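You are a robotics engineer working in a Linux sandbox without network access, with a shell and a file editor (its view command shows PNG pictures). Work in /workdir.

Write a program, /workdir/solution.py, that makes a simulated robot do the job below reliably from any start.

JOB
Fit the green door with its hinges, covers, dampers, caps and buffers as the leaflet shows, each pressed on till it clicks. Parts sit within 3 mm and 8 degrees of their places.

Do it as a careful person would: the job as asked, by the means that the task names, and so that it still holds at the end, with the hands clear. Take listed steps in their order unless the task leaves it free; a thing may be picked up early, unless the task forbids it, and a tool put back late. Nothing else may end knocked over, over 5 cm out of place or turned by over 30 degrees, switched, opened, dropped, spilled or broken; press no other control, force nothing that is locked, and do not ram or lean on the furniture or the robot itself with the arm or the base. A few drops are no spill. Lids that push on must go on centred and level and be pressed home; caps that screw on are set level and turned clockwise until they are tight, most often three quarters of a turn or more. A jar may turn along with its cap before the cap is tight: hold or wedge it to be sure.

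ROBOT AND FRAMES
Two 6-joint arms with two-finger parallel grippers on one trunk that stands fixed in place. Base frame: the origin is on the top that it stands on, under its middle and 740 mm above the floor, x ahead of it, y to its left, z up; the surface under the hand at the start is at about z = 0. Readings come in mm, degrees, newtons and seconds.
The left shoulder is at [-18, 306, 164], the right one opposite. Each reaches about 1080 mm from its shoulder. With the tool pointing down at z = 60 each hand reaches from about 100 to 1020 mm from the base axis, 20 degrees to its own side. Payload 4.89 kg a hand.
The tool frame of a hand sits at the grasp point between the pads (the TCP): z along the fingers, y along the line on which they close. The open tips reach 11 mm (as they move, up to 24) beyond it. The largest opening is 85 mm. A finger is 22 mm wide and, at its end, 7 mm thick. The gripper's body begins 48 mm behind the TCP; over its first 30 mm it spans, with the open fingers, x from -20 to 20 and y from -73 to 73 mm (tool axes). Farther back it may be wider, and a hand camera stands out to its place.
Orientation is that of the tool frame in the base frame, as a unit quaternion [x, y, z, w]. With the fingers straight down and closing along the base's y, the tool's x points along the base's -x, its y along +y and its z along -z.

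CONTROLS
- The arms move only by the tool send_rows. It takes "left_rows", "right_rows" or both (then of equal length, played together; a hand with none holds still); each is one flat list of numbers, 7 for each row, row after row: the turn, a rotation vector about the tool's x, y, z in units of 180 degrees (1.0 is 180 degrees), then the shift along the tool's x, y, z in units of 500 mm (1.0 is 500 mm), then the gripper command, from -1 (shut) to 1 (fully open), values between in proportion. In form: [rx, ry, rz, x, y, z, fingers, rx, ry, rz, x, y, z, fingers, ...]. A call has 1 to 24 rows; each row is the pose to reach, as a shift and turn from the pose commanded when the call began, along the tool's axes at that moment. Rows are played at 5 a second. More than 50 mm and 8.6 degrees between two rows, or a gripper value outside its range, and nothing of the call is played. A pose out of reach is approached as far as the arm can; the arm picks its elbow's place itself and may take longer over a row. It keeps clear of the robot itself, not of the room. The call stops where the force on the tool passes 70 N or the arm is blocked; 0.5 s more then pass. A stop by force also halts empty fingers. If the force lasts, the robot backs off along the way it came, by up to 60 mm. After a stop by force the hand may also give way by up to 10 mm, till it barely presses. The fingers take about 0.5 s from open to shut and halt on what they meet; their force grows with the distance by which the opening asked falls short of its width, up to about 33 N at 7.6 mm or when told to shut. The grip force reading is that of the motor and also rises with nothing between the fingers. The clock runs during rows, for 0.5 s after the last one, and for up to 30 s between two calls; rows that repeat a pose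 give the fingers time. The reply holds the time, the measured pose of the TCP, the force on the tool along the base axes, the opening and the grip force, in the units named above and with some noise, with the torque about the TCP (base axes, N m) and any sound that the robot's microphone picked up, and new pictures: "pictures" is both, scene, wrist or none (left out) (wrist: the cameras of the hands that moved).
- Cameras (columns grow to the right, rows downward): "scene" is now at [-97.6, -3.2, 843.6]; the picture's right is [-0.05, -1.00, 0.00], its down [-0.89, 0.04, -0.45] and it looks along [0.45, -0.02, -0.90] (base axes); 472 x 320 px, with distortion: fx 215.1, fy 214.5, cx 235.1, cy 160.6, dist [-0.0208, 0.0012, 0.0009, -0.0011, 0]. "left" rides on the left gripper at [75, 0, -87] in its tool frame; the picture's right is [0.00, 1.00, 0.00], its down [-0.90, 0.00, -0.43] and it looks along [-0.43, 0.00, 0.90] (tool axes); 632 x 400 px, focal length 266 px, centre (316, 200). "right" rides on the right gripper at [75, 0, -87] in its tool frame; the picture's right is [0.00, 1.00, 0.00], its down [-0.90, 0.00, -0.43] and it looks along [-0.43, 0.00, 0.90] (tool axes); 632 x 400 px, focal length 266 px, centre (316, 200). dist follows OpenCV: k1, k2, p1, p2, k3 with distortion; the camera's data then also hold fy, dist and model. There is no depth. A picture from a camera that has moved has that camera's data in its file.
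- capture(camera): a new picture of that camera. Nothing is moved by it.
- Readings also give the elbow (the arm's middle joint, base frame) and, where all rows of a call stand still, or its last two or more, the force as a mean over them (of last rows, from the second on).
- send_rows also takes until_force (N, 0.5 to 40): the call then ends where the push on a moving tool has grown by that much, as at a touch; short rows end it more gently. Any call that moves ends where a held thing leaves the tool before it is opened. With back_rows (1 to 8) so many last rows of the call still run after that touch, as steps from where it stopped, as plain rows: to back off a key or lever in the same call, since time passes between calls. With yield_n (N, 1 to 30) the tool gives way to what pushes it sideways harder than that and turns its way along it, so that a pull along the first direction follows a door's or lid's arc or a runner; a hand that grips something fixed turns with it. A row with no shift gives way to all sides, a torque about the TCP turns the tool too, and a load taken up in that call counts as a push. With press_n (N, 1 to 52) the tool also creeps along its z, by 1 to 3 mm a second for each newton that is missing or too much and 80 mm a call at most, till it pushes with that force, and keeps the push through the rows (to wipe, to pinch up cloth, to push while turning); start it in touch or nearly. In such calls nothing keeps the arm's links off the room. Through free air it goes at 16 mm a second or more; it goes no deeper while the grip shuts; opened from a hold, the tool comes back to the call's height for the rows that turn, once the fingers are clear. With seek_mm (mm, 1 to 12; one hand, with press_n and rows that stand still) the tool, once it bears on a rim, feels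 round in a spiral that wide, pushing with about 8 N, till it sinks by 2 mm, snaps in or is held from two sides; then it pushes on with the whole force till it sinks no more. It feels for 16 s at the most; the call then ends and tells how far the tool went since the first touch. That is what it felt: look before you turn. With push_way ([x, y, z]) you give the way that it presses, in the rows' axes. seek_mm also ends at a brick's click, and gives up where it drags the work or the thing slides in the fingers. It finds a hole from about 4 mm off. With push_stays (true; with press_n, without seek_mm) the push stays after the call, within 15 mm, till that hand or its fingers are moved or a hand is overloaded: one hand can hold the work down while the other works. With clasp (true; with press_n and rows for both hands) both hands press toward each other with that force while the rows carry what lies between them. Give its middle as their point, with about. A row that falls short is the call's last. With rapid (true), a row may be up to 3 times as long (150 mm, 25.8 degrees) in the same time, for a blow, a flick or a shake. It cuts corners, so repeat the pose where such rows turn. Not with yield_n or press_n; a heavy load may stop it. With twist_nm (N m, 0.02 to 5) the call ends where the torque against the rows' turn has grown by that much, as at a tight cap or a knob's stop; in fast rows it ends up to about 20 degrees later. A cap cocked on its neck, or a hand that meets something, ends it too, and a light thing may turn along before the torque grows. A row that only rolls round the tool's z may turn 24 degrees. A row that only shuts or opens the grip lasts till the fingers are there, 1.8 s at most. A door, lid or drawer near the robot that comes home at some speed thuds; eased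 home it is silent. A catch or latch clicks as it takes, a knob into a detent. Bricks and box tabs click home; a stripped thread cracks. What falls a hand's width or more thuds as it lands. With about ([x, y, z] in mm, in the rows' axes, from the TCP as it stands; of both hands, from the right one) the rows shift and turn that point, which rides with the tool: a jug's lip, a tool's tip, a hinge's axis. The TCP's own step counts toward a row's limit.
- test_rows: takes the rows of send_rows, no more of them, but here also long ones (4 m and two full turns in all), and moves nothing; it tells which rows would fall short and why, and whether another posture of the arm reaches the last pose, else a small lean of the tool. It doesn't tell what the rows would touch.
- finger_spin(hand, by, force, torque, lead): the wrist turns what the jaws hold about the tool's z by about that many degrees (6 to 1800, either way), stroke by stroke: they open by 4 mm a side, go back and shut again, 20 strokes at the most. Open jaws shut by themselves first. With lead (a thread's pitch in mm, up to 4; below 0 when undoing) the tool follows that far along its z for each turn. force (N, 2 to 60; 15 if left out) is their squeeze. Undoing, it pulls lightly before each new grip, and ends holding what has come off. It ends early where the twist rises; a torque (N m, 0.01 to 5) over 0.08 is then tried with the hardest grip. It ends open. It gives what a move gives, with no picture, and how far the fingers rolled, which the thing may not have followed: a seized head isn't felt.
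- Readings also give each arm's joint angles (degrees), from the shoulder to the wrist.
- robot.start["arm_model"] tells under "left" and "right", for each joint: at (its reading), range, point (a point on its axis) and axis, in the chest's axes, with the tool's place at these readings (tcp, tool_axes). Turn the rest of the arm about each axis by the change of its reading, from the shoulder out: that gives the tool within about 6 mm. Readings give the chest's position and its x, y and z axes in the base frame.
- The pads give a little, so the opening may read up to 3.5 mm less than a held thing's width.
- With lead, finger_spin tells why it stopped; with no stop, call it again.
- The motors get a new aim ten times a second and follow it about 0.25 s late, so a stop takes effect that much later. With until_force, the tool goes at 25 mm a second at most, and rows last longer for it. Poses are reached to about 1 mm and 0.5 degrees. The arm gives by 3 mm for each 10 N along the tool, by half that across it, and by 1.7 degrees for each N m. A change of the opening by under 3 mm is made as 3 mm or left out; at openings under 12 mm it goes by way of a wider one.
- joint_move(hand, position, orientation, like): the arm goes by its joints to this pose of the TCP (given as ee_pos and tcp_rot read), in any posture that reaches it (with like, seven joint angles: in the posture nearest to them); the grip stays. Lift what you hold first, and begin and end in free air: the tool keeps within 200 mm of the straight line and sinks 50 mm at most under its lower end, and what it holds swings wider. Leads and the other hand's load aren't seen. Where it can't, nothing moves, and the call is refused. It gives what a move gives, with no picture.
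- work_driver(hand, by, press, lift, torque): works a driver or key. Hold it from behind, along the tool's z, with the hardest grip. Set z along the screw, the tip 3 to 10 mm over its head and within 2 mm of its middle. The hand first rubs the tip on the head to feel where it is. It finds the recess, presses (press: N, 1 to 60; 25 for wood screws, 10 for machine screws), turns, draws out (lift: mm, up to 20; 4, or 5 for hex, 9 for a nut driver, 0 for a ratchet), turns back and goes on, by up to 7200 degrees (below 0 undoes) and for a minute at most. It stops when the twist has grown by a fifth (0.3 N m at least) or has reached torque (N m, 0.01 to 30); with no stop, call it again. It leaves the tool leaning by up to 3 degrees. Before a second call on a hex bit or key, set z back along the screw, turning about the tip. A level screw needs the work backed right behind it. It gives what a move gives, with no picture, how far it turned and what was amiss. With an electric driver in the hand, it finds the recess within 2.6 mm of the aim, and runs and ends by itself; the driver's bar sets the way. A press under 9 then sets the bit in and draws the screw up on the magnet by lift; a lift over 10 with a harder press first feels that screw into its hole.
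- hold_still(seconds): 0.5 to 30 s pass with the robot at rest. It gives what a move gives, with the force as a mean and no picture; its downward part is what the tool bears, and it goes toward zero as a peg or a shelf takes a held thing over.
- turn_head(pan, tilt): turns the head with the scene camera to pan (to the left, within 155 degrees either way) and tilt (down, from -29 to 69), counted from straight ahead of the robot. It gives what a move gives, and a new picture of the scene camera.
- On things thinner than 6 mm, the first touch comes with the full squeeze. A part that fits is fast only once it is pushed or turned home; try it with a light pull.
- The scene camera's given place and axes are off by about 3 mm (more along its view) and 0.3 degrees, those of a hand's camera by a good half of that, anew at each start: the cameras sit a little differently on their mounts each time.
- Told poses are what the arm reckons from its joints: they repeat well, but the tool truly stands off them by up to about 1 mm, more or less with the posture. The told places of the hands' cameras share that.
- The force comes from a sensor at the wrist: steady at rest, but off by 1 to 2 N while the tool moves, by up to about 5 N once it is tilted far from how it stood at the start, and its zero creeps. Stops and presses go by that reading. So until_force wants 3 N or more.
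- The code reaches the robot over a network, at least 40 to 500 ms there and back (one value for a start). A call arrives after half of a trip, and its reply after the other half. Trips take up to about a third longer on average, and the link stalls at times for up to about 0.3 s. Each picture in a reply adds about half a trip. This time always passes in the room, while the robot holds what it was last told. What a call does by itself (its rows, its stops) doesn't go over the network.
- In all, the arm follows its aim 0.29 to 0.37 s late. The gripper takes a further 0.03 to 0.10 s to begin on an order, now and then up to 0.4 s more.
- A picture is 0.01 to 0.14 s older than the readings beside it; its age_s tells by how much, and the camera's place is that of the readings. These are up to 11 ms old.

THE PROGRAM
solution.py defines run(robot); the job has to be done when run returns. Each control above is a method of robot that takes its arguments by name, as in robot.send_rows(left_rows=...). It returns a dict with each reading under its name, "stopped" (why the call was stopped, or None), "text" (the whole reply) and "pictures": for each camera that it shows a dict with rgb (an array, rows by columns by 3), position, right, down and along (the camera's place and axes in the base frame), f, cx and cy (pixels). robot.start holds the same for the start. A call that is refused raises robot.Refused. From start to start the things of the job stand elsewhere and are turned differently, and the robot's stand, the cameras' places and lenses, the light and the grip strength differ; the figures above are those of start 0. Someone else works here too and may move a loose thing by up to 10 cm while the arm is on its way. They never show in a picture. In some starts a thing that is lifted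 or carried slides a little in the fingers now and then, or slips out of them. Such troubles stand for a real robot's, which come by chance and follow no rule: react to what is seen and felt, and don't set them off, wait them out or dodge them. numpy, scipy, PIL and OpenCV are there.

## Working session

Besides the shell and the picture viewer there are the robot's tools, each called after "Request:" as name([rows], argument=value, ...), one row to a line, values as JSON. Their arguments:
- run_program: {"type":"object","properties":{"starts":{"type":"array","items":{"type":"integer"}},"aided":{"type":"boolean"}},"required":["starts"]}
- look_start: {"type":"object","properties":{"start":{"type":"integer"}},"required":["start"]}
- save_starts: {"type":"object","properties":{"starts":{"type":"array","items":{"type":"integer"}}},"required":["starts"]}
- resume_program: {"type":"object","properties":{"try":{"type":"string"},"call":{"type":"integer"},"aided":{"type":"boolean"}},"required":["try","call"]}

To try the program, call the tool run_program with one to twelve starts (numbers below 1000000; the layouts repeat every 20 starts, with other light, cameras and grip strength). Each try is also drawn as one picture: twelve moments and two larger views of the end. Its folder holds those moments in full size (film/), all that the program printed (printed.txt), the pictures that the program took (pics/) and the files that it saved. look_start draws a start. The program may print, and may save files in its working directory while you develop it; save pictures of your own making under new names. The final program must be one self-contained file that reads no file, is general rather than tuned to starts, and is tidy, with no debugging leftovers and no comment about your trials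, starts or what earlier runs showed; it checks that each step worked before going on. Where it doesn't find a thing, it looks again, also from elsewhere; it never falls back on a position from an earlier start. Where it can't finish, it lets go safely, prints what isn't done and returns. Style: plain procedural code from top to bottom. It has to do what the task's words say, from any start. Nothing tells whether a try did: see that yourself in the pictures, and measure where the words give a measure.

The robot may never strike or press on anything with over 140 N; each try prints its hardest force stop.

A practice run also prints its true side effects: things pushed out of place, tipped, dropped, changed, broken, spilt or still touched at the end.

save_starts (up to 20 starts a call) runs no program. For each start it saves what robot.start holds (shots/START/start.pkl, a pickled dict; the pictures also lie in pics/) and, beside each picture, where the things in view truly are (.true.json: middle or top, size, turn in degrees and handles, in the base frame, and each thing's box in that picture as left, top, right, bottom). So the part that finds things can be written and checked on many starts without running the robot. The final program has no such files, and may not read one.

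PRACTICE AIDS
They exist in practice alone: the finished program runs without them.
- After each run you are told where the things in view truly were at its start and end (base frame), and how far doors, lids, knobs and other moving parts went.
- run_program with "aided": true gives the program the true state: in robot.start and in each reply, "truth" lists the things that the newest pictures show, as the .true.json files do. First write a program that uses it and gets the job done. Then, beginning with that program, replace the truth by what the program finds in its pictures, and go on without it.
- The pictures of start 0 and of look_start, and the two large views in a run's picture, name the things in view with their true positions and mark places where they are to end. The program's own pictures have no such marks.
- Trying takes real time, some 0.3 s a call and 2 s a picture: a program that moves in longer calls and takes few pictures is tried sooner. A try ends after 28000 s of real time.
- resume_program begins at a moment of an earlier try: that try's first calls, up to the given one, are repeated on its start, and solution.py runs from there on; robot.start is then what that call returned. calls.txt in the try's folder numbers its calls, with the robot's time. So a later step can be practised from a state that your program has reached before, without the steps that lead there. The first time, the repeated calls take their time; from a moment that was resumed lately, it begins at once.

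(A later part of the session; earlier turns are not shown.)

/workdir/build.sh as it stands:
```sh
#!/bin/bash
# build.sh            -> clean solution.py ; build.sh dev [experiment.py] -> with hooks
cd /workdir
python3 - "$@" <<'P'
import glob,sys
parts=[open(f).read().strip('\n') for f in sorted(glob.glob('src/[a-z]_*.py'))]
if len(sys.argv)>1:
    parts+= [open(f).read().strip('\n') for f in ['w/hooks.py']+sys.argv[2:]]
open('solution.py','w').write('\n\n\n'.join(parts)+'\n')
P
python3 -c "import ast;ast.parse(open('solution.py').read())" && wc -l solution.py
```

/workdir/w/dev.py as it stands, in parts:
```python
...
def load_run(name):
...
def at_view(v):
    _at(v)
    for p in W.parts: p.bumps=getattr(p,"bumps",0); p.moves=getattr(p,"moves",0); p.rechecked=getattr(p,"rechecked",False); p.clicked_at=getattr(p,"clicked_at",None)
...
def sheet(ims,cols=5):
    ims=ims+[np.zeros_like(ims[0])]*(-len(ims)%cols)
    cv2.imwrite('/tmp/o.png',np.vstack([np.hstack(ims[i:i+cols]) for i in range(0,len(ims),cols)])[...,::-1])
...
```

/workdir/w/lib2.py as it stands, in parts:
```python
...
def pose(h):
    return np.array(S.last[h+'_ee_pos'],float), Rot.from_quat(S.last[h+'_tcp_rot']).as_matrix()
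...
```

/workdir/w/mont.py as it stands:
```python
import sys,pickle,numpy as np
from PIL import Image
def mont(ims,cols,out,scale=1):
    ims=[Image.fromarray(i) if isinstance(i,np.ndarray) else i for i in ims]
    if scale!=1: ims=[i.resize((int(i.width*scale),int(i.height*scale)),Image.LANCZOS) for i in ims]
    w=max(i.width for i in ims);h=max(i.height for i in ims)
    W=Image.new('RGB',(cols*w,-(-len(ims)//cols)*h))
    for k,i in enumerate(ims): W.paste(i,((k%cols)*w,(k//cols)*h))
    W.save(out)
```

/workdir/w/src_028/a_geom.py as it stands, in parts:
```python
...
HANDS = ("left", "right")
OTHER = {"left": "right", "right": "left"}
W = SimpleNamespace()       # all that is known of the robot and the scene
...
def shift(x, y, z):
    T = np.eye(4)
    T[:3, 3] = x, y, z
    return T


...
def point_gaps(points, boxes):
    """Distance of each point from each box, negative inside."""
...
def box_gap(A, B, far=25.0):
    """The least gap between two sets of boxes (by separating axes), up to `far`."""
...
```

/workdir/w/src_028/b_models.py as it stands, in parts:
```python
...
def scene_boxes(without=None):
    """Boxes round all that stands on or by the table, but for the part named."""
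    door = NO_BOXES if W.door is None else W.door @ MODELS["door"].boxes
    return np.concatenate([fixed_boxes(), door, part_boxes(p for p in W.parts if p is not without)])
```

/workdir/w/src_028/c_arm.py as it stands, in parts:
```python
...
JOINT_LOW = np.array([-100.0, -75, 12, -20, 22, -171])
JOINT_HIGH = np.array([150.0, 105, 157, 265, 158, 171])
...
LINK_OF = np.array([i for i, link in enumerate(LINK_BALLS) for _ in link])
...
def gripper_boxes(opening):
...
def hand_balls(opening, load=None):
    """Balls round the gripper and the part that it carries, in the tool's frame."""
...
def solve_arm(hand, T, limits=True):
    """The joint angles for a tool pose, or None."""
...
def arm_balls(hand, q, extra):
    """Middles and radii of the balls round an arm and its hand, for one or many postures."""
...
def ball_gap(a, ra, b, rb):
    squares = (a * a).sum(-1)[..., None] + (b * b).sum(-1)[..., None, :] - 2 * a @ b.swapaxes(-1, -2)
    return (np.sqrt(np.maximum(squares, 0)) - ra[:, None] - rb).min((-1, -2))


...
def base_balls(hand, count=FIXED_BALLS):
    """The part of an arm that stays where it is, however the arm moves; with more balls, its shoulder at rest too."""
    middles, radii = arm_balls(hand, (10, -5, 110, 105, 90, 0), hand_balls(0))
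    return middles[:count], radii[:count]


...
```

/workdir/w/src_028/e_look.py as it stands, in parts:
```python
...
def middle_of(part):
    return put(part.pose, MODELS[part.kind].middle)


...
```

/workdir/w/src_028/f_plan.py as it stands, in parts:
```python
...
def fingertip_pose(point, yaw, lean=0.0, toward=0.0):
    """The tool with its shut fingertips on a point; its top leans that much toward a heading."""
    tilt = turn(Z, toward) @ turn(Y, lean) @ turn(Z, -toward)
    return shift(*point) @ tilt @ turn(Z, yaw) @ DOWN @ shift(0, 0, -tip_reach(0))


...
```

Request:
run_program(starts=[170,171,172,173,174,175,176,177,178,179,182,185], aided=true)

```text
start 170: the program ran to its end; ended at 1145 s after 591 calls; force stops 0; side effects: none; picture: runs/029_start170/film.png
truly, at the start (base frame, mm): green cupboard door middle [248.0, -1.0, 22.0], turned 175.0 degrees; cup hinge middle [257.0, 307.0, 24.0], turned 12.0 degrees; cup hinge middle [403.0, -268.0, 32.0], turned -90.0 degrees; cup cover middle [246.0, 376.0, 13.0], turned 139.0 degrees; cup cover middle [198.0, -353.0, 13.0], turned 44.0 degrees; hinge damper middle [384.0, 408.0, 12.0], turned -106.0 degrees; hinge damper middle [284.0, -296.0, 20.0], turned -138.0 degrees; arm cap middle [456.0, 357.0, 15.0], turned -112.0 degrees; arm cap middle [280.0, -358.0, 15.0], turned -105.0 degrees; door buffer middle [422.0, -348.0, 16.0], turned 136.0 degrees; leaflet middle [509.0, -850.0, 133.0], turned -90.0 degrees; new rubber mount middle [243.0, -695.0, 28.0], turned -90.0 degrees; pad plate middle [345.0, -725.0, 5.0], turned -90.0 degrees; new rubber mount middle [198.0, -695.0, 28.0], turned -90.0 degrees; cracked rubber mount middle [243.0, -655.0, 28.0],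 turned -90.0 degrees; cracked rubber mount middle [198.0, -655.0, 28.0], turned -90.0 degrees
truly, at the end (base frame, mm): green cupboard door middle [248.0, -2.0, 22.0], turned 175.0 degrees; cup hinge middle [353.0, -117.0, 34.0], turned 175.0 degrees; cup hinge middle [124.0, -97.0, 34.0], turned 175.0 degrees; cup cover middle [128.0, -56.0, 34.0], turned -5.0 degrees; hinge damper middle [353.0, -113.0, 51.0], turned 175.0 degrees; hinge damper middle [125.0, -93.0, 51.0], turned 175.0 degrees; arm cap middle [350.0, -150.0, 46.0], turned 175.0 degrees; arm cap middle [121.0, -131.0, 46.0], turned -5.0 degrees; door buffer middle [97.0, 84.0, 34.0], turned -146.0 degrees; leaflet middle [575.0, -10.0, 133.0], turned -90.0 degrees; hinge parts board middle [316.0, -9.0, 13.0], turned -90.0 degrees
Setback: the hinge is not seen to lie on its seat.
Setback: the right arm did not get where it was sent: it fell short.
All parts are fitted.
dev: sim 1144.4 real 2175 cpu 137 views 120

start 171: the program ran to its end; ended at 1324 s after 644 calls; force stops 0; side effects: none; picture: runs/029_start171/film.png
truly, at the start (base frame, mm): green cupboard door middle [257.0, 41.0, 22.0], turned -166.0 degrees; cup hinge middle [407.0, 291.0, 26.0], turned 110.0 degrees; cup hinge middle [400.0, -256.0, 32.0], turned -90.0 degrees; cup cover middle [163.0, 322.0, 11.0], turned -119.0 degrees; cup cover middle [192.0, -236.0, 13.0], turned -15.0 degrees; hinge damper middle [470.0, 391.0, 14.0], turned -167.0 degrees; hinge damper middle [209.0, -359.0, 20.0], turned 127.0 degrees; arm cap middle [256.0, 382.0, 15.0], turned 159.0 degrees; arm cap middle [317.0, -366.0, 15.0], turned -147.0 degrees; door buffer middle [235.0, 264.0, 15.0], turned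 -100.0 degrees; leaflet middle [575.0, -10.0, 133.0], turned -90.0 degrees; new rubber mount middle [243.0, -695.0, 28.0], turned -90.0 degrees; leaflet middle [509.0, -850.0, 133.0], turned -90.0 degrees; new rubber mount middle [198.0, -695.0, 28.0], turned -90.0 degrees; cracked rubber mount middle [243.0, -655.0, 28.0], turned -90.0 degrees; pad plate middle [345.0, -725.0, 5.0], turned -90.0 degrees
truly, at the end (base frame, mm): green cupboard door middle [260.0, 45.0, 22.0], turned -166.0 degrees; cup hinge middle [397.0, -30.0, 34.0], turned -166.0 degrees; cup hinge middle [173.0, -84.0, 34.0], turned -166.0 degrees; cup cover middle [163.0, -44.0, 34.0], turned 14.0 degrees; cup cover middle [387.0, 10.0, 34.0], turned -166.0 degrees; hinge damper middle [396.0, -27.0, 51.0], turned -167.0 degrees; hinge damper middle [172.0, -81.0, 51.0], turned -166.0 degrees; arm cap middle [405.0, -63.0, 45.0], turned -166.0 degrees; arm cap middle [181.0, -117.0, 45.0], turned 14.0 degrees; door buffer middle [89.0, 79.0, 35.0], turned -120.0 degrees; door buffer middle [396.0, 153.0, 35.0], turned 43.0 degrees; hinge parts board middle [315.0, 6.0, 13.0], turned -90.0 degrees
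Setback: the buffer has slipped from the fingers.
Setback: the fingers were stopped on the way to the buffer.
All parts are fitted.
dev: sim 1323.7 real 2497 cpu 146 views 120

start 172: the program ran to its end; ended at 885 s after 544 calls; force stops 0; side effects: none; picture: runs/029_start172/film.png
truly, at the start (base frame, mm): green cupboard door middle [414.0, 38.0, 25.0], turned -91.0 degrees; cup hinge middle [494.0, 370.0, 22.0], turned 169.0 degrees; cup hinge middle [520.0, -285.0, 19.0], turned -129.0 degrees; cup cover middle [229.0, 306.0, 13.0], turned -113.0 degrees; cup cover middle [368.0, -366.0, 10.0], turned -90.0 degrees; hinge damper middle [316.0, 269.0, 20.0], turned 163.0 degrees; hinge damper middle [313.0, -235.0, 20.0], turned -4.0 degrees; arm cap middle [231.0, -300.0, 15.0], turned 139.0 degrees; door buffer middle [282.0, -164.0, 16.0], turned -48.0 degrees; leaflet middle [625.0, 40.0, 133.0], turned -90.0 degrees; hinge parts board middle [365.0, 40.0, 13.0], turned -90.0 degrees; cracked rubber mount middle [293.0, -605.0, 28.0], turned -90.0 degrees; new rubber mount middle [293.0, -645.0, 28.0], turned -90.0 degrees; pad plate middle [395.0, -675.0, 5.0], turned -90.0 degrees; leaflet middle [559.0, -800.0, 133.0], turned -90.0 degrees; spares block middle [225.0, -625.0, 8.0], turned -90.0 degrees
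truly, at the end (base frame, mm): green cupboard door middle [348.0, 37.0, 25.0], turned -90.0 degrees; cup hinge middle [453.0, 152.0, 41.0], turned -90.0 degrees; cup hinge middle [452.0, -78.0, 41.0], turned -90.0 degrees; cup cover middle [412.0, 152.0, 39.0], turned -90.0 degrees; cup cover middle [411.0, -78.0, 39.0], turned 90.0 degrees; hinge damper middle [449.0, 152.0, 58.0], turned -90.0 degrees; hinge damper middle [448.0, -78.0, 58.0], turned -90.0 degrees; arm cap middle [486.0, 152.0, 53.0], turned 90.0 degrees; arm cap middle [486.0, -78.0, 53.0], turned -90.0 degrees; door buffer middle [274.0, -121.0, 34.0], turned -116.0 degrees; hinge parts board middle [366.0, 40.0, 13.0], turned -90.0 degrees; leaflet middle [625.0, 40.0, 133.0], turned -90.0 degrees
All parts are fitted.
dev: sim 884.5 real 1809 cpu 79 views 113

start 173: the program ran to its end; ended at 851 s after 527 calls; force stops 0; side effects: none; picture: runs/029_start173/film.png
truly, at the start (base frame, mm): green cupboard door middle [297.0, 36.0, 25.0], turned 122.0 degrees; cup hinge middle [253.0, 402.0, 24.0], turned -116.0 degrees; cup hinge middle [240.0, -303.0, 22.0], turned 148.0 degrees; cup cover middle [264.0, 349.0, 13.0], turned 71.0 degrees; cup cover middle [267.0, -342.0, 12.0], turned -88.0 degrees; hinge damper middle [311.0, 275.0, 20.0], turned 29.0 degrees; hinge damper middle [533.0, -297.0, 13.0], turned 108.0 degrees; arm cap middle [514.0, 386.0, 15.0], turned 85.0 degrees; arm cap middle [353.0, -358.0, 15.0], turned 151.0 degrees; door buffer middle [325.0, -313.0, 16.0], turned 145.0 degrees; leaflet middle [559.0, -800.0, 133.0], turned -90.0 degrees; pad plate middle [395.0, -675.0, 5.0], turned -90.0 degrees; new rubber mount middle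 [292.0, -645.0, 28.0], turned -90.0 degrees; cracked rubber mount middle [292.0, -605.0, 28.0], turned -90.0 degrees; new rubber mount middle [247.0, -645.0, 28.0], turned -90.0 degrees; cracked rubber mount middle [247.0, -605.0, 28.0], turned -90.0 degrees
truly, at the end (base frame, mm): green cupboard door middle [296.0, 34.0, 25.0], turned 122.0 degrees; cup hinge middle [146.0, 74.0, 41.0], turned 123.0 degrees; cup hinge middle [269.0, -120.0, 41.0], turned 122.0 degrees; cup cover middle [180.0, 96.0, 39.0], turned -57.0 degrees; cup cover middle [304.0, -98.0, 39.0], turned -58.0 degrees; hinge damper middle [149.0, 77.0, 58.0], turned 122.0 degrees; hinge damper middle [273.0, -117.0, 58.0], turned 122.0 degrees; arm cap middle [117.0, 56.0, 53.0], turned 123.0 degrees; arm cap middle [241.0, -138.0, 53.0], turned -58.0 degrees; door buffer middle [442.0, -60.0, 34.0], turned 115.0 degrees; door buffer middle [273.0, 206.0, 34.0], turned 42.0 degrees; cracked rubber mount middle [292.0, -605.0, 28.0], turned -90.0 degrees; cracked rubber mount middle [247.0, -605.0, 28.0], turned -90.0 degrees; new rubber mount middle [292.0, -645.0, 28.0], turned -90.0 degrees; cracked rubber mount middle [202.0, -605.0, 28.0], turned -90.0 degrees; new rubber mount middle [247.0, -645.0, 28.0], turned -90.0 degrees
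All parts are fitted.
dev: sim 851.1 real 1853 cpu 94 views 100

start 174: the program ran to its end; ended at 922 s after 527 calls; force stops 0; side effects: none; picture: runs/029_start174/film.png
truly, at the start (base frame, mm): green cupboard door middle [357.0, 119.0, 25.0], turned 93.0 degrees; cup hinge middle [451.0, 350.0, 32.0], turned -90.0 degrees; cup hinge middle [528.0, -254.0, 19.0], turned -106.0 degrees; cup cover middle [288.0, -255.0, 13.0], turned 69.0 degrees; hinge damper middle [330.0, 436.0, 20.0], turned 150.0 degrees; hinge damper middle [274.0, -152.0, 20.0], turned 104.0 degrees; arm cap middle [348.0, -305.0, 15.0], turned -13.0 degrees; door buffer middle [374.0, -147.0, 16.0], turned -1.0 degrees; cracked rubber mount middle [293.0, -555.0, 28.0], turned -90.0 degrees; new rubber mount middle [293.0, -595.0, 28.0], turned -90.0 degrees; pad plate middle [395.0, -625.0, 5.0], turned -90.0 degrees; spares block middle [225.0, -575.0, 8.0], turned -90.0 degrees; leaflet middle [559.0, -750.0, 133.0], turned -90.0 degrees
truly, at the end (base frame, mm): green cupboard door middle [357.0, 119.0, 25.0], turned 93.0 degrees; cup hinge middle [247.0, 229.0, 41.0], turned 93.0 degrees; cup hinge middle [257.0, -1.0, 41.0], turned 93.0 degrees; cup cover middle [298.0, 1.0, 39.0], turned -87.0 degrees; cup cover middle [288.0, 231.0, 39.0], turned 93.0 degrees; hinge damper middle [251.0, 229.0, 58.0], turned 93.0 degrees; hinge damper middle [261.0, -1.0, 58.0], turned 93.0 degrees; arm cap middle [213.0, 228.0, 53.0], turned 92.0 degrees; arm cap middle [224.0, -2.0, 53.0], turned -87.0 degrees; door buffer middle [437.0, -36.0, 34.0], turned -9.0 degrees; door buffer middle [423.0, 280.0, 34.0], turned -125.0 degrees; leaflet middle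 [625.0, 90.0, 133.0], turned -90.0 degrees; hinge parts board middle [364.0, 92.0, 13.0], turned -90.0 degrees; cracked rubber mount middle [293.0, -555.0, 28.0], turned -90.0 degrees
Setback: the cover or the door has shifted.
All parts are fitted.
dev: sim 922.3 real 1920 cpu 105 views 109

start 175: the program ran to its end; ended at 857 s after 518 calls; force stops 0; side effects: none; picture: runs/029_start175/film.png
truly, at the start (base frame, mm): green cupboard door middle [330.0, 90.0, 25.0], turned -90.0 degrees; cup hinge middle [453.0, 348.0, 32.0], turned -90.0 degrees; cup hinge middle [320.0, -335.0, 13.0], turned 102.0 degrees; cup cover middle [281.0, 478.0, 13.0], turned 176.0 degrees; cup cover middle [507.0, -284.0, 12.0], turned -154.0 degrees; hinge damper middle [543.0, 422.0, 12.0], turned -30.0 degrees; hinge damper middle [193.0, -128.0, 12.0], turned 168.0 degrees; arm cap middle [301.0, 356.0, 15.0], turned -4.0 degrees; arm cap middle [498.0, -142.0, 15.0], turned -145.0 degrees; door buffer middle [362.0, 525.0, 9.0], turned -133.0 degrees; leaflet middle [559.0, -750.0, 133.0], turned -90.0 degrees; pad plate middle [395.0, -625.0, 5.0], turned -90.0 degrees
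truly, at the end (base frame, mm): green cupboard door middle [331.0, 90.0, 25.0], turned -90.0 degrees; cup hinge middle [436.0, 205.0, 41.0], turned -90.0 degrees; cup hinge middle [436.0, -25.0, 41.0], turned -90.0 degrees; cup cover middle [395.0, 205.0, 39.0], turned -90.0 degrees; cup cover middle [395.0, -25.0, 39.0], turned -90.0 degrees; hinge damper middle [432.0, -25.0, 58.0], turned -90.0 degrees; hinge damper middle [432.0, 205.0, 58.0], turned -90.0 degrees; arm cap middle [469.0, 205.0, 53.0], turned -90.0 degrees; arm cap middle [469.0, -25.0, 53.0], turned -90.0 degrees; door buffer middle [258.0, 248.0, 34.0], turned 117.0 degrees; door buffer middle [258.0, -68.0, 34.0], turned -106.0 degrees; hinge parts board middle [366.0, 90.0, 13.0], turned -90.0 degrees; leaflet middle [627.0, 91.0, 133.0], turned -90.0 degrees
All parts are fitted.
dev: sim 856.8 real 1734 cpu 85 views 107

start 176: the program ran to its end; ended at 1425 s after 663 calls; force stops 0; side effects: none; picture: runs/029_start176/film.png
truly, at the start (base frame, mm): green cupboard door middle [326.0, 183.0, 22.0], turned 7.0 degrees; cup hinge middle [531.0, 479.0, 17.0], turned -21.0 degrees; cup hinge middle [255.0, -253.0, 22.0], turned -73.0 degrees; cup cover middle [240.0, 454.0, 12.0], turned -19.0 degrees; cup cover middle [295.0, -158.0, 13.0], turned 172.0 degrees; hinge damper middle [224.0, 334.0, 20.0], turned 10.0 degrees; hinge damper middle [494.0, -199.0, 20.0], turned -58.0 degrees; arm cap middle [365.0, 501.0, 10.0], turned 151.0 degrees; arm cap middle [213.0, -97.0, 10.0], turned -23.0 degrees; door buffer middle [298.0, 375.0, 16.0], turned 63.0 degrees; door buffer middle [505.0, 3.0, 16.0], turned 28.0 degrees; leaflet middle [625.0,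 90.0, 133.0], turned -90.0 degrees; hinge parts board middle [365.0, 90.0, 13.0], turned -90.0 degrees
truly, at the end (base frame, mm): green cupboard door middle [331.0, 187.0, 22.0], turned 6.0 degrees; cup hinge middle [205.0, 278.0, 43.0], turned 6.0 degrees; cup hinge middle [433.0, 304.0, 43.0], turned 7.0 degrees; cup cover middle [209.0, 237.0, 39.0], turned 6.0 degrees; cup cover middle [438.0, 263.0, 39.0], turned 7.0 degrees; hinge damper middle [434.0, 299.0, 60.0], turned 6.0 degrees; hinge damper middle [205.0, 273.0, 60.0], turned 6.0 degrees; arm cap middle [429.0, 336.0, 57.0], turned -173.0 degrees; arm cap middle [201.0, 310.0, 57.0], turned 7.0 degrees; door buffer middle [182.0, 96.0, 29.0], turned 37.0 degrees; door buffer middle [496.0, 132.0, 29.0], turned -62.0 degrees; hinge parts board middle [369.0, 95.0, 13.0], turned -90.0 degrees; leaflet middle [625.0, 90.0, 133.0], turned -90.0 degrees
Setback: a damper is not where it was thought to be.
Setback: the cap has slipped from the fingers.
Setback: the cap has slipped from the fingers.
All parts are fitted.
dev: sim 1424.8 real 2543 cpu 141 views 134

start 177: the program ran to its end; ended at 1266 s after 614 calls; force stops 0; side effects: none; picture: runs/029_start177/film.png
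truly, at the start (base frame, mm): green cupboard door middle [303.0, 60.0, 22.0], turned 173.0 degrees; cup hinge middle [192.0, 261.0, 16.0], turned 146.0 degrees; cup hinge middle [268.0, -202.0, 22.0], turned -116.0 degrees; cup cover middle [228.0, 229.0, 13.0], turned -122.0 degrees; cup cover middle [225.0, -280.0, 12.0], turned 18.0 degrees; hinge damper middle [346.0, 266.0, 20.0], turned -117.0 degrees; hinge damper middle [297.0, -317.0, 20.0], turned -68.0 degrees; arm cap middle [521.0, 255.0, 10.0], turned -165.0 degrees; arm cap middle [501.0, -343.0, 15.0], turned -11.0 degrees; door buffer middle [282.0, 352.0, 16.0], turned 96.0 degrees; door buffer middle [298.0, -362.0, 16.0], turned -178.0 degrees; cracked rubber mount middle [293.0, -655.0, 28.0], turned -90.0 degrees; hinge parts board middle [365.0, -10.0, 13.0], turned -90.0 degrees; new rubber mount middle [293.0, -695.0, 28.0], turned -90.0 degrees; leaflet middle [625.0, -10.0, 133.0], turned -90.0 degrees; pad plate middle [395.0, -725.0, 5.0], turned -90.0 degrees
truly, at the end (base frame, mm): green cupboard door middle [305.0, 61.0, 22.0], turned 173.0 degrees; cup hinge middle [179.0, -30.0, 34.0], turned 173.0 degrees; cup hinge middle [407.0, -57.0, 34.0], turned 174.0 degrees; cup cover middle [183.0, 11.0, 34.0], turned 173.0 degrees; cup cover middle [412.0, -16.0, 34.0], turned -6.0 degrees; hinge damper middle [179.0, -27.0, 51.0], turned 173.0 degrees; hinge damper middle [408.0, -54.0, 51.0], turned 173.0 degrees; arm cap middle [175.0, -64.0, 45.0], turned -6.0 degrees; arm cap middle [403.0, -91.0, 45.0], turned -7.0 degrees; door buffer middle [471.0, 115.0, 35.0], turned -154.0 degrees; door buffer middle [157.0, 152.0, 35.0], turned 62.0 degrees; leaflet middle [625.0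, -10.0, 133.0], turned -90.0 degrees; hinge parts board middle [367.0, -8.0, 13.0], turned -90.0 degrees
Setback: the left arm did not get where it was sent: it fell short.
Setback: the buffer has slipped from the fingers.
All parts are fitted.
dev: sim 1265.4 real 2437 cpu 125 views 117

start 178: the program ran to its end; ended at 1521 s after 631 calls; force stops 0; side effects: none; picture: runs/029_start178/film.png
truly, at the start (base frame, mm): green cupboard door middle [296.0, 106.0, 25.0], turned -41.0 degrees; cup hinge middle [459.0, 370.0, 26.0], turned 111.0 degrees; cup hinge middle [201.0, -192.0, 19.0], turned 73.0 degrees; cup cover middle [270.0, 360.0, 13.0], turned -90.0 degrees; cup cover middle [292.0, -315.0, 11.0], turned -18.0 degrees; hinge damper middle [256.0, 426.0, 20.0], turned -115.0 degrees; hinge damper middle [333.0, -178.0, 20.0], turned -111.0 degrees; arm cap middle [514.0, 449.0, 10.0], turned 5.0 degrees; arm cap middle [509.0, -152.0, 15.0], turned 43.0 degrees; leaflet middle [559.0, -750.0, 133.0], turned -90.0 degrees; pad plate middle [395.0, -625.0, 5.0], turned -90.0 degrees; new rubber mount middle [248.0, -595.0, 28.0], turned -90.0 degrees; spares block middle [225.0, -575.0, 8.0], turned -90.0 degrees; new rubber mount middle [203.0, -595.0, 28.0], turned -90.0 degrees; cracked rubber mount middle [203.0, -555.0, 28.0], turned -90.0 degrees
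truly, at the end (base frame, mm): green cupboard door middle [299.0, 107.0, 25.0], turned -42.0 degrees; cup hinge middle [282.0, 262.0, 41.0], turned -42.0 degrees; cup hinge middle [454.0, 109.0, 41.0], turned -42.0 degrees; cup cover middle [255.0, 231.0, 39.0], turned -41.0 degrees; cup cover middle [427.0, 79.0, 39.0], turned -42.0 degrees; hinge damper middle [279.0, 259.0, 58.0], turned -42.0 degrees; hinge damper middle [452.0, 106.0, 58.0], turned -42.0 degrees; arm cap middle [476.0, 134.0, 53.0], turned 138.0 degrees; arm cap middle [304.0, 287.0, 53.0], turned 138.0 degrees; door buffer middle [156.0, 453.0, 7.0], turned 74.0 degrees
Setback: the cover is not seen to lie on its seat.
Setback: the buffer is no longer as it was seen.
Setback: a buffer is not where it was thought to be.
Setback: the fingers can't get at a buffer.
Setback: the fingers can't get at a buffer.
Setback: the left arm did not get where it was sent: it fell short.
Setback: the fingers can't get at a buffer.
Setback: the fingers can't get at a buffer.
Setback: the fingers can't get at a buffer.
Setback: the left arm did not get where it was sent: it fell short.
Setback: the fingers can't get at a buffer.
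Setback: the fingers can't get at a buffer.
Setback: the fingers can't get at a buffer.
Setback: the fingers can't get at a buffer.
Setback: the fingers can't get at a buffer.
Setback: the fingers can't get at a buffer.
Setback: the left arm did not get where it was sent: it fell short.
Setback: the fingers can't get at a buffer.
Setback: the fingers can't get at a buffer.
Not fitted: buffer.
dev: sim 1520.8 real 2930 cpu 582 views 151

start 179: the program ran to its end; ended at 947 s after 540 calls; force stops 0; side effects: none; picture: runs/029_start179/film.png
truly, at the start (base frame, mm): green cupboard door middle [332.0, 80.0, 25.0], turned 87.0 degrees; cup hinge middle [501.0, 432.0, 15.0], turned 60.0 degrees; cup hinge middle [516.0, -201.0, 17.0], turned -59.0 degrees; cup cover middle [323.0, -183.0, 13.0], turned 152.0 degrees; hinge damper middle [253.0, -256.0, 20.0], turned 102.0 degrees; arm cap middle [317.0, 392.0, 15.0], turned 27.0 degrees; arm cap middle [332.0, -274.0, 15.0], turned 158.0 degrees; door buffer middle [340.0, -234.0, 16.0], turned 103.0 degrees; leaflet middle [559.0, -750.0, 133.0], turned -90.0 degrees; pad plate middle [395.0, -625.0, 5.0], turned -90.0 degrees; spares block middle [225.0, -575.0, 8.0], turned -90.0 degrees; new rubber mount middle [203.0, -595.0, 28.0], turned -90.0 degrees
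truly, at the end (base frame, mm): green cupboard door middle [334.0, 78.0, 25.0], turned 87.0 degrees; cup hinge middle [236.0, 199.0, 41.0], turned 86.0 degrees; cup hinge middle [223.0, -31.0, 41.0], turned 87.0 degrees; cup cover middle [277.0, 196.0, 39.0], turned 86.0 degrees; cup cover middle [264.0, -33.0, 39.0], turned 87.0 degrees; hinge damper middle [240.0, 198.0, 58.0], turned 86.0 degrees; hinge damper middle [227.0, -31.0, 58.0], turned 87.0 degrees; arm cap middle [189.0, -29.0, 53.0], turned -93.0 degrees; arm cap middle [203.0, 201.0, 53.0], turned 86.0 degrees; door buffer middle [398.0, -84.0, 34.0], turned -28.0 degrees; hinge parts board middle [348.0, 105.0, 13.0], turned -91.0 degrees; leaflet middle [625.0, 90.0, 133.0], turned -90.0 degrees; cracked rubber mount middle [293.0, -555.0, 28.0], turned -90.0 degrees
All parts are fitted.
dev: sim 946.6 real 2021 cpu 116 views 112

start 182: the program ran to its end; ended at 1015 s after 584 calls; force stops 0; side effects: none; picture: runs/029_start182/film.png
truly, at the start (base frame, mm): green cupboard door middle [314.0, 52.0, 25.0], turned 94.0 degrees; cup hinge middle [279.0, -210.0, 22.0], turned 101.0 degrees; cup cover middle [331.0, 477.0, 12.0], turned -63.0 degrees; cup cover middle [348.0, -303.0, 12.0], turned -59.0 degrees; hinge damper middle [484.0, 473.0, 20.0], turned -118.0 degrees; hinge damper middle [504.0, -246.0, 20.0], turned 125.0 degrees; arm cap middle [266.0, 293.0, 15.0], turned -90.0 degrees; arm cap middle [473.0, -316.0, 13.0], turned -24.0 degrees; door buffer middle [382.0, 432.0, 16.0], turned -165.0 degrees; door buffer middle [504.0, -79.0, 16.0], turned 114.0 degrees; pad plate middle [395.0, -625.0, 5.0], turned -90.0 degrees; leaflet middle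 [559.0, -750.0, 133.0], turned -90.0 degrees; spares block middle [225.0, -575.0, 8.0], turned -90.0 degrees
truly, at the end (base frame, mm): green cupboard door middle [314.0, 53.0, 25.0], turned 94.0 degrees; cup hinge middle [217.0, -69.0, 41.0], turned 93.0 degrees; cup hinge middle [202.0, 161.0, 41.0], turned 94.0 degrees; cup cover middle [243.0, 163.0, 39.0], turned -86.0 degrees; cup cover middle [258.0, -66.0, 39.0], turned -87.0 degrees; hinge damper middle [206.0, 161.0, 58.0], turned 94.0 degrees; hinge damper middle [221.0, -69.0, 58.0], turned 93.0 degrees; arm cap middle [183.0, -71.0, 53.0], turned -86.0 degrees; arm cap middle [168.0, 158.0, 53.0], turned 93.0 degrees; door buffer middle [377.0, 215.0, 34.0], turned -58.0 degrees; door buffer middle [397.0, -100.0, 34.0], turned -33.0 degrees; hinge parts board middle [366.0, 90.0, 13.0], turned -90.0 degrees; leaflet middle [625.0, 90.0, 133.0], turned -90.0 degrees
Setback: the fingers were stopped on the way to the hinge.
Setback: the hinge is not seen to lie on its seat.
Setback: a buffer is not where it was thought to be.
All parts are fitted.
dev: sim 1014.6 real 2135 cpu 113 views 119

start 185: the program ran to its end; ended at 1068 s after 575 calls; force stops 0; side effects: none; picture: runs/029_start185/film.png
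truly, at the start (base frame, mm): green cupboard door middle [293.0, 101.0, 25.0], turned 97.0 degrees; cup hinge middle [453.0, 348.0, 32.0], turned -90.0 degrees; cup hinge middle [453.0, -168.0, 32.0], turned -90.0 degrees; cup cover middle [280.0, 472.0, 13.0], turned 159.0 degrees; cup cover middle [501.0, -310.0, 11.0], turned 148.0 degrees; hinge damper middle [495.0, 418.0, 20.0], turned -99.0 degrees; hinge damper middle [364.0, -218.0, 20.0], turned 66.0 degrees; arm cap middle [359.0, 447.0, 15.0], turned -175.0 degrees; arm cap middle [344.0, -285.0, 15.0], turned -132.0 degrees; leaflet middle [625.0, 90.0, 133.0], turned -90.0 degrees; leaflet middle [559.0, -750.0, 133.0], turned -90.0 degrees; hinge parts board middle [365.0, 90.0, 13.0], turned -90.0 degrees; pad plate middle [395.0, -625.0, 5.0], turned -90.0 degrees; new rubber mount middle [248.0, -595.0, 28.0], turned -90.0 degrees; spares block middle [225.0, -575.0, 8.0], turned -90.0 degrees; cracked rubber mount middle [203.0, -555.0, 28.0], turned -90.0 degrees
truly, at the end (base frame, mm): green cupboard door middle [294.0, 102.0, 25.0], turned 97.0 degrees; cup hinge middle [203.0, -25.0, 39.0], turned 97.0 degrees; cup hinge middle [175.0, 203.0, 34.0], turned 97.0 degrees; cup cover middle [215.0, 208.0, 34.0], turned 97.0 degrees; cup cover middle [244.0, -20.0, 39.0], turned 97.0 degrees; hinge damper middle [178.0, 204.0, 51.0], turned 97.0 degrees; hinge damper middle [206.0, -24.0, 56.0], turned 97.0 degrees; arm cap middle [141.0, 199.0, 45.0], turned -83.0 degrees; arm cap middle [170.0, -29.0, 50.0], turned 97.0 degrees; door buffer middle [385.0, -46.0, 41.0], turned -178.0 degrees; door buffer middle [346.0, 268.0, 34.0], turned 127.0 degrees; hinge parts board middle [366.0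, 91.0, 13.0], turned -90.0 degrees; leaflet middle [625.0, 90.0, 133.0], turned -90.0 degrees; cracked rubber mount middle [293.0, -555.0, 28.0], turned -90.0 degrees
Setback: the hinge has not clicked.
Setback: the cap or the door has shifted.
Setback: the buffer is not seen to lie on its seat.
All parts are fitted.
dev: sim 1068.1 real 2128 cpu 99 views 112
```

```bash
cd /workdir; sed -n '/== buffer/,$p' runs/029_start178/log.txt | grep -v "NONE cpu" | cut -c1-200 | head -90; grep take_stock runs/029_start178/log.txt
```

```text
 == buffer c449 t754 setbacks 0
  [758 c453 v86] identify buffer l [205.1 408.  8.3][74.5 84.5 180.] moved 2.7 m0.73
  [758 c453 v86] plan_carry buffer ASIDE c32 l w18/30 t30 at [-21.   4.   0.] room 5 e14 -> l w18/30 t30 at [-21.   4.   0.] room 0 e12 [323. 383.] cpu 2
  [758 c453 v86] plan_carry buffer ASIDE c32 l w18/30 t30 at [-21.   4.   0.] room 5 e14 -> l w18/30 t30 at [-21.   4.   0.] room 0 e11 [323. 383.] cpu 1
Setback: the buffer is no longer as it was seen.
 == buffer c455 t784 setbacks 2
Setback: a buffer is not where it was thought to be.
 == buffer c459 t789 setbacks 3
  [828 c491 v105] search_part [154.8 453.1  6.5][94.5  84.6 -124.9]
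  [834 c495 v107] identify buffer l [155. 453.3  6.8][-138.6  90.   0.] moved 1.5 m0.64
Setback: the fingers can't get at a buffer.
 == buffer c495 t834 setbacks 0
  [869 c499 v109] identify buffer r [289.7 -189.3  15.8][-163.2  90.   0.] moved 0.8 m0.69
  [869 c499 v109] plan_carry buffer to seat c52 r w8/28 t0 at [-20.   0. -14.] room 0 e1 -> l w14/26 t0 at [-0.  0. 25.] room 0 e9 lift 3 [368. -52.] HANDOVER cpu 9
  [891 c506 v110] come_down r short -0.1
  [893 c507 v110] close_on o7.7 f[-1.  0.  0.]
  [905 c513 v112] check_hand 0.58x2 o7.7 d[0.1 -0.1 0.5][-0. 0. -0.] true-mine(tool) [-0.5 -0.  -0.7]
  [914 c518 v112] come_down l short 0.1
  [915 c519 v112] close_on o12.8 f[ 4. -2.  2.]
  [926 c524 v113] check_hand 0.48 o13.2 d[-0.1 -0.2 -2.4][0. 0. -0.] true-mine(tool) [ 0.4 -0.1 -2.4]
  [926 c524 v113] track_door 0.73 d[-0.4 -0.2 -0.][0. 0. -0.]
  [926 c524 v113] plan_leave l w14/26 t0 at [ 1.  0. 28.] room 0 e0
  [926 c524 v113] hold_door None
  [930 c528 v115] check_hand 0.58 o13.2 d[0.1 0.2 -0.1][0. 0. -0.] true-mine(tool) [-0.1 -0.3 -2.1]
  [930 c528 v115] track_door 0.68 d[-0. -0.1 -0.][-0. -0. 0.]
  [938 c533 v115] come_down l short 7.0
  [948 c540 v115] press 5.0->-2.4 f[ 0.  2. 14.] clicks 1
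  [954 c545 v116] confirm buffer DONE clicked True
 == buffer c545 t954 setbacks 5
  [961 c549 v118] identify buffer l [155. 453.4  6.8][41.2  90. -180.] moved 0.2 m0.69
Setback: the fingers can't get at a buffer.
 == buffer c549 t961 setbacks 7
  [995 c553 v120] identify buffer l [155. 453.3  6.8][42.2  90. -180.] moved 0.3 m0.66
  <c554> SHORT left at [-48. -14. 145.  90. 111. -40.] gap 21 goal [-47.  -9. 146.  91. 114. -22.] other [35.  0. 49. 50. 90. 11.]
Setback: the left arm did not get where it was sent: it fell short.
 == buffer c555 t1022 setbacks 9
  [1025 c559 v122] identify buffer l [154.7 452.9  6.8][40.1  90. -180.] moved 0.8 m0.65
Setback: the fingers can't get at a buffer.
 == buffer c559 t1025 setbacks 11
  [1056 c563 v124] identify buffer l [155.6 453.1 11.7][41.  88.4 180.] moved 5.2 m0.71
Setback: the fingers can't get at a buffer.
 == buffer c563 t1056 setbacks 13
  [1090 c567 v126] identify buffer l [155.1 453.4  6.8][42.5 90. 180.] moved 5.2 m0.66
  <c569> SHORT left at [-57. -13. 145.  89. 109. -31.] gap 14 goal [-57.  -4. 148.  97. 111. -18.] other [35.  0. 49. 50. 90. 11.]
  [1122 c569 v126] come_down l short 51.5
  [1124 c571 v126] shove left [157.5 482.  28.][-150. -50. -180.] moved [ 8. -1.  0.] of [ 47. -81.  -0.]
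 == buffer c571 t1124 setbacks 14
  [1129 c575 v128] identify buffer l [155.1 453.3  6.8][41.3  90. -180.] moved 8.7 m0.71
Setback: the fingers can't get at a buffer.
 == buffer c575 t1129 setbacks 16
  [1162 c579 v130] identify buffer l [155. 453.1  6.8][41.3  90. -180.] moved 0.3 m0.62
  <c580> SHORT left at [-46. -17. 149.  97. 109. -28.] gap 18 goal [-57. -10. 146.  89. 110. -18.] other [35.  0. 49. 50. 90. 11.]
Setback: the left arm did not get where it was sent: it fell short.
 == buffer c581 t1194 setbacks 18
  [1198 c585 v132] identify buffer l [155.2 453.4  6.8][42.1 90. 180.] moved 0.4 m0.67
Setback: the fingers can't get at a buffer.
 == buffer c585 t1198 setbacks 20
  [1231 c589 v134] identify buffer l [155.2 453.6  6.8][42.1  90. -180.] moved 0.3 m0.64
Setback: the fingers can't get at a buffer.
 == buffer c589 t1231 setbacks 22
  [1265 c593 v136] identify buffer l [154.9 453.4  6.8][41.8  90. -180.] moved 0.4 m0.67
Setback: the fingers can't get at a buffer.
 == buffer c593 t1265 setbacks 24
  [1299 c597 v138] identify buffer l [155. 453.3  6.8][41.3  90. -180.] moved 0.3 m0.65
Setback: the fingers can't get at a buffer.
 == buffer c597 t1299 setbacks 26
  [1332 c601 v140] identify buffer l [154.9 453.4  6.8][42.1 90. 180.] moved 0.3 m0.63
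Setback: the fingers can't get at a buffer.
 == buffer c601 t1332 setbacks 28
  [1360 c605 v142] identify buffer l [155. 453.3  6.8][42.2 90. 180.] moved 0.1 m0.70
  <c608> SHORT left at [-57. -13. 146.  89. 109. 127.] gap 12 goal [-57.  -4. 148.  97. 111. 162.] other [35.  0. 49. 50. 90. 11.]
  [1393 c608 v142] come_down l short 50.0
  [1396 c610 v142] shove left [157.4 481.8 28.][30.1 50. 180.] moved [ 7. -2.  0.] of [ 17. -29.  -0.]
 == buffer c610 t1396 setbacks 29
  [1405 c615 v144] identify buffer l [155.2 453.  8.6][40.4 87.9 180.] moved 7.7 m0.76
Setback: the fingers can't get at a buffer.
 == buffer c615 t1405 setbacks 31
  [1440 c619 v146] identify buffer l [155. 453.3  6.8][41.2 90. 180.] moved 2.1 m0.65
  <c621> SHORT left at [-52. -14. 147.  91. 110. 122.] gap 13 goal [-57. -10. 146.  89. 110. 162.] other [35.  0. 49. 50. 90. 11.]
Setback: the left arm did not get where it was sent: it fell short.
 == buffer c622 t1473 setbacks 33
  [1480 c626 v148] identify buffer l [155. 453.2  6.8][41.8 90. 180.] moved 0.3 m0.67
Setback: the fingers can't get at a buffer.
 == buffer c626 t1480 setbacks 35
  [1493 c630 v150] identify buffer l [155. 453.3  6.8][41.8 90. 180.] moved 0.1 m0.69
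Setback: the fingers can't get at a buffer.
Not fitted: buffer.
dev: sim 1520.8 real 2930 cpu 582 views 151
  [70 c42 v19] take_stock hin[459. 370.  24.] hin[ 201. -192.   19.] cov[269. 360.  13.] cov[ 292. -316.   10.] dam[255. 427.  19.] dam[ 332. -177.   19.] cap[514. 450.  10.] cap[ 509. -151.   14.] buf[205. 408.   7.] buf[ 287. -189.   16.] gains [1.02 1.   1.02] [1.06 1.   0.99]
```

```bash
cd /workdir; cat > /tmp/t8.py <<'E'
exec(open('/workdir/w/dev.py').read())
views,log=load_run('029_start178')
at_view(views[118]); W.balked={h:[] for h in HANDS}
p=[p for p in W.parts if p.seat is None][0]; print(p.pose[:3,3], W.board[:3,3])
boxes=scene_boxes(p); tgt=middle_of(p)
names=['table','leaflet','stand','wallB','wallL','shelf','brack','nb1','nb2','nl1','nl2','post0','post1','post2','head']
for hand in HANDS:
    rows=[]
    for lean in (0,15,30,45,55,63,72):
        for toward in range(0,360,15):
            for yaw in range(0,360,30):
                T=fingertip_pose(tgt,yaw,lean,toward); q=solve_arm(hand,T,False)
                if q is None: continue
                lim=np.minimum(q-JOINT_LOW,JOINT_HIGH-q).min()
                if lim<0: continue
                m,r=arm_balls(hand,q,hand_balls(20)); link=np.r_[LINK_OF,np.full(len(r)-len(LINK_OF),5)]
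                mov=(link>0)&(link<5)
                g=point_gaps(m[mov],boxes)-r[mov,None]; k=g.min(0).argmin()
                s1=ball_gap(m[link<=1],r[link<=1],m[link>=3],r[link>=3]); s2=ball_gap(m[link==2],r[link==2],m[link==5],r[link==5])
                ob=ball_gap(m,r,*base_balls(OTHER[hand])); rest=ball_gap(m,r,*W.resting[OTHER[hand]]).max()
                grip=box_gap(shift(0,0,6)@T@gripper_boxes(20),boxes)
                rows.append((min(g.min(),s1,s2,ob,rest,grip+10),lean,toward,yaw,q.round(),round(g.min()),names[k] if k<len(names) else k,round(s1),round(s2),round(ob),round(rest),round(grip)))
    rows.sort(key=lambda r:-r[0])
    print(hand,len(rows))
    seen=set()
    for r in rows:
        if (r[1],r[2]) not in seen and len(seen)<12: seen.add((r[1],r[2])); print(round(r[0]),*r[1:])
E
python3 /tmp/t8.py
```

```text
[155.03 453.28   6.82] [366.39  90.36  -0.  ]
left 467
-1 63 15 30 [-40.  15. 142.  96. 112.   3.] 20 15 -1 68 576 576 -2
-1 63 0 30 [-29.  14. 143.  98. 116.  16.] 20 15 -1 71 560 560 -3
-1 63 30 0 [-50.  14. 142.  95. 108. -40.] 7 wallL -1 59 595 595 -3
-1 55 0 30 [-31.   6. 147. 102. 115.  11.] 37 15 -1 69 563 563 -2
-2 55 15 30 [-41.   6. 146. 101. 111.  -1.] 37 15 -2 67 578 578 1
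-2 63 345 30 [-19.  14. 145. 100. 120.  28.] 20 15 -2 75 549 549 -9
-2 55 345 30 [-22.   5. 149. 105. 119.  22.] 37 15 -2 72 551 544 -3
-2 55 30 0 [-52.   6. 146.  99. 108. -43.] 29 wallL -2 60 598 598 -2
-3 55 45 0 [-62.   5. 147.  99. 104. -55.] 13 wallL -3 68 620 620 -3
-3 45 0 30 [-35.  -5. 152. 108. 114.   4.] 56 15 -3 67 568 521 0
-3 45 15 30 [-44.  -5. 151. 105. 110.  -7.] 56 15 -3 65 583 545 2
-4 55 330 30 [-12.   4. 151. 109. 123.  33.] 37 15 -4 72 544 518 -3
right 1175
-2 63 345 30 [59. 72. 37. 81. 31. 13.] 20 15 280 108 -2 -2 -9
-2 55 345 30 [61. 69. 40. 89. 37. 21.] 37 15 279 109 -2 -2 -3
-4 55 330 30 [ 60.  61.  61. 122.  35.  30.] 37 15 281 113 -4 -4 -3
-4 45 345 30 [63. 66. 42. 96. 46. 28.] 24 post2 279 110 -4 -4 -1
-4 63 330 30 [ 59.  63.  62. 122.  27.  27.] 20 15 281 113 -4 -4 -13
-5 45 330 30 [ 62.  60.  59. 121.  45.  33.] 23 post2 281 112 -5 -5 -1
-6 55 315 30 [ 61.  59.  73. 153.  38.  41.] 21 68 286 117 -6 -6 -4
-7 30 345 30 [ 66.  64.  42. 101.  60.  35.] -3 post2 280 108 -7 -7 3
-7 72 345 30 [58. 77. 29. 64. 24.  1.] 0 15 281 106 -3 -3 -17
-7 45 315 30 [ 63.  56.  71. 144.  48.  40.] 16 post2 284 114 -7 -7 -1
-8 30 330 30 [ 66.  59.  55. 117.  60.  37.] -5 post2 281 109 -8 -8 3
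-8 30 0 30 [67. 72. 23. 82. 63. 34.] -8 post2 279 107 -6 -6 4
```

```bash
cd /workdir; cat resume.sh; ls w/*.py | tr '\n' ' '; grep -l test_rows w/*.py; grep -n "test_rows" -B3 -A12 $(grep -l test_rows w/*.py | tail -1) | head -70
```

```text
#!/bin/bash
# resume.sh RUN CALL [experiment.py]
cd /workdir
python3 - "$1" "$2" <<'P'
import pickle,sys,base64
d=pickle.load(open(f'runs/{sys.argv[1]}/dev.pkl','rb'))
s=[e for e in d['log'] if e[0]=='state' and e[1]==int(sys.argv[2])][-1]
open('w/resume.py','w').write(f'DEV.resume={base64.b64encode(s[2])!r}\nDEV.first={s[1]}\n')
P
./build.sh dev w/resume.py $3
w/c3.py w/c4.py w/c5.py w/c6.py w/c7.py w/dev.py w/f0.py w/fake.py w/fit0.py w/hooks.py w/k.py w/kin.py w/lib0.py w/lib1.py w/lib2.py w/m1.py w/m2.py w/m3.py w/m4.py w/meas.py w/mont.py w/n1.py w/n2.py w/n3.py w/stat_col.py w/stress.py w/sub.py w/sum.py w/t1.py w/t10.py w/t2.py w/t3.py w/t4.py w/t5.py w/t6.py w/t7.py w/t8.py w/t9.py w/tr.py w/u1.py w/u2.py w/u3.py w/u4.py w/v1.py w/v2.py w/v3.py w/v4.py w/v5.py w/v6.py w/v7.py w/v8.py w/v9.py w/x1.py w/x2.py w/x3.py w/x4.py w/x5.py w/y1.py w/y10.py w/y11.py w/y12.py w/y13.py w/y2.py w/y3.py w/y4.py w/y5.py w/y6.py w/y7.py w/y8.py w/y9.py w/x3.py
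w/x5.py
4-    for T in poses:
5-        step = back @ T
6-        rows += [*rotation_vector(step) / 180, *step[:3, 3] / 500, W.grip[hand] / 42.5 - 1]
7:    return W.robot.test_rows(**{hand + "_rows": [float(v) for v in rows]})["text"]
8-def sweep(hand, n, base, out, tag, zs=(15, 130)):
9-    R = W.random; q0 = posture(hand); done = 0; t0 = time.time()
10-    extra, other = hand_balls(opening(hand)), standing_balls(OTHER[hand])
11-    centre = W.shoulder[base] * (1, 1, 0); side = 1 if base == "left" else -1
12-    while done < n and time.time() - t0 < 2.5 * n:
13-        bearing = -side * R.uniform(-45, 100)
14-        outw = put(turn(Z, bearing), (1, 0, 0))
15-        toward = bearing + R.uniform(-100, 100)
16-        T = fingertip_pose(centre + UP * R.uniform(*zs), R.uniform(0, 360), R.uniform(0, 72), toward)
17-        poses = [shift(*outw * r) @ T for r in np.arange(330, 50, -5.)]
18-        qs = [solve_arm(hand, P) for P in poses]
19-        keep = [k for k, q in enumerate(qs) if q is not None]
```

```bash
cd /workdir; cat > /tmp/t9.py <<'E'
exec(open('/workdir/w/dev.py').read())
views,log=load_run('029_start178')
ims=[cv2.resize(views[n].rgb,(632,400)) for n in (117,118,119,120)]
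sheet(ims,2)
E
python3 /tmp/t9.py
```

```text
(no output)
```

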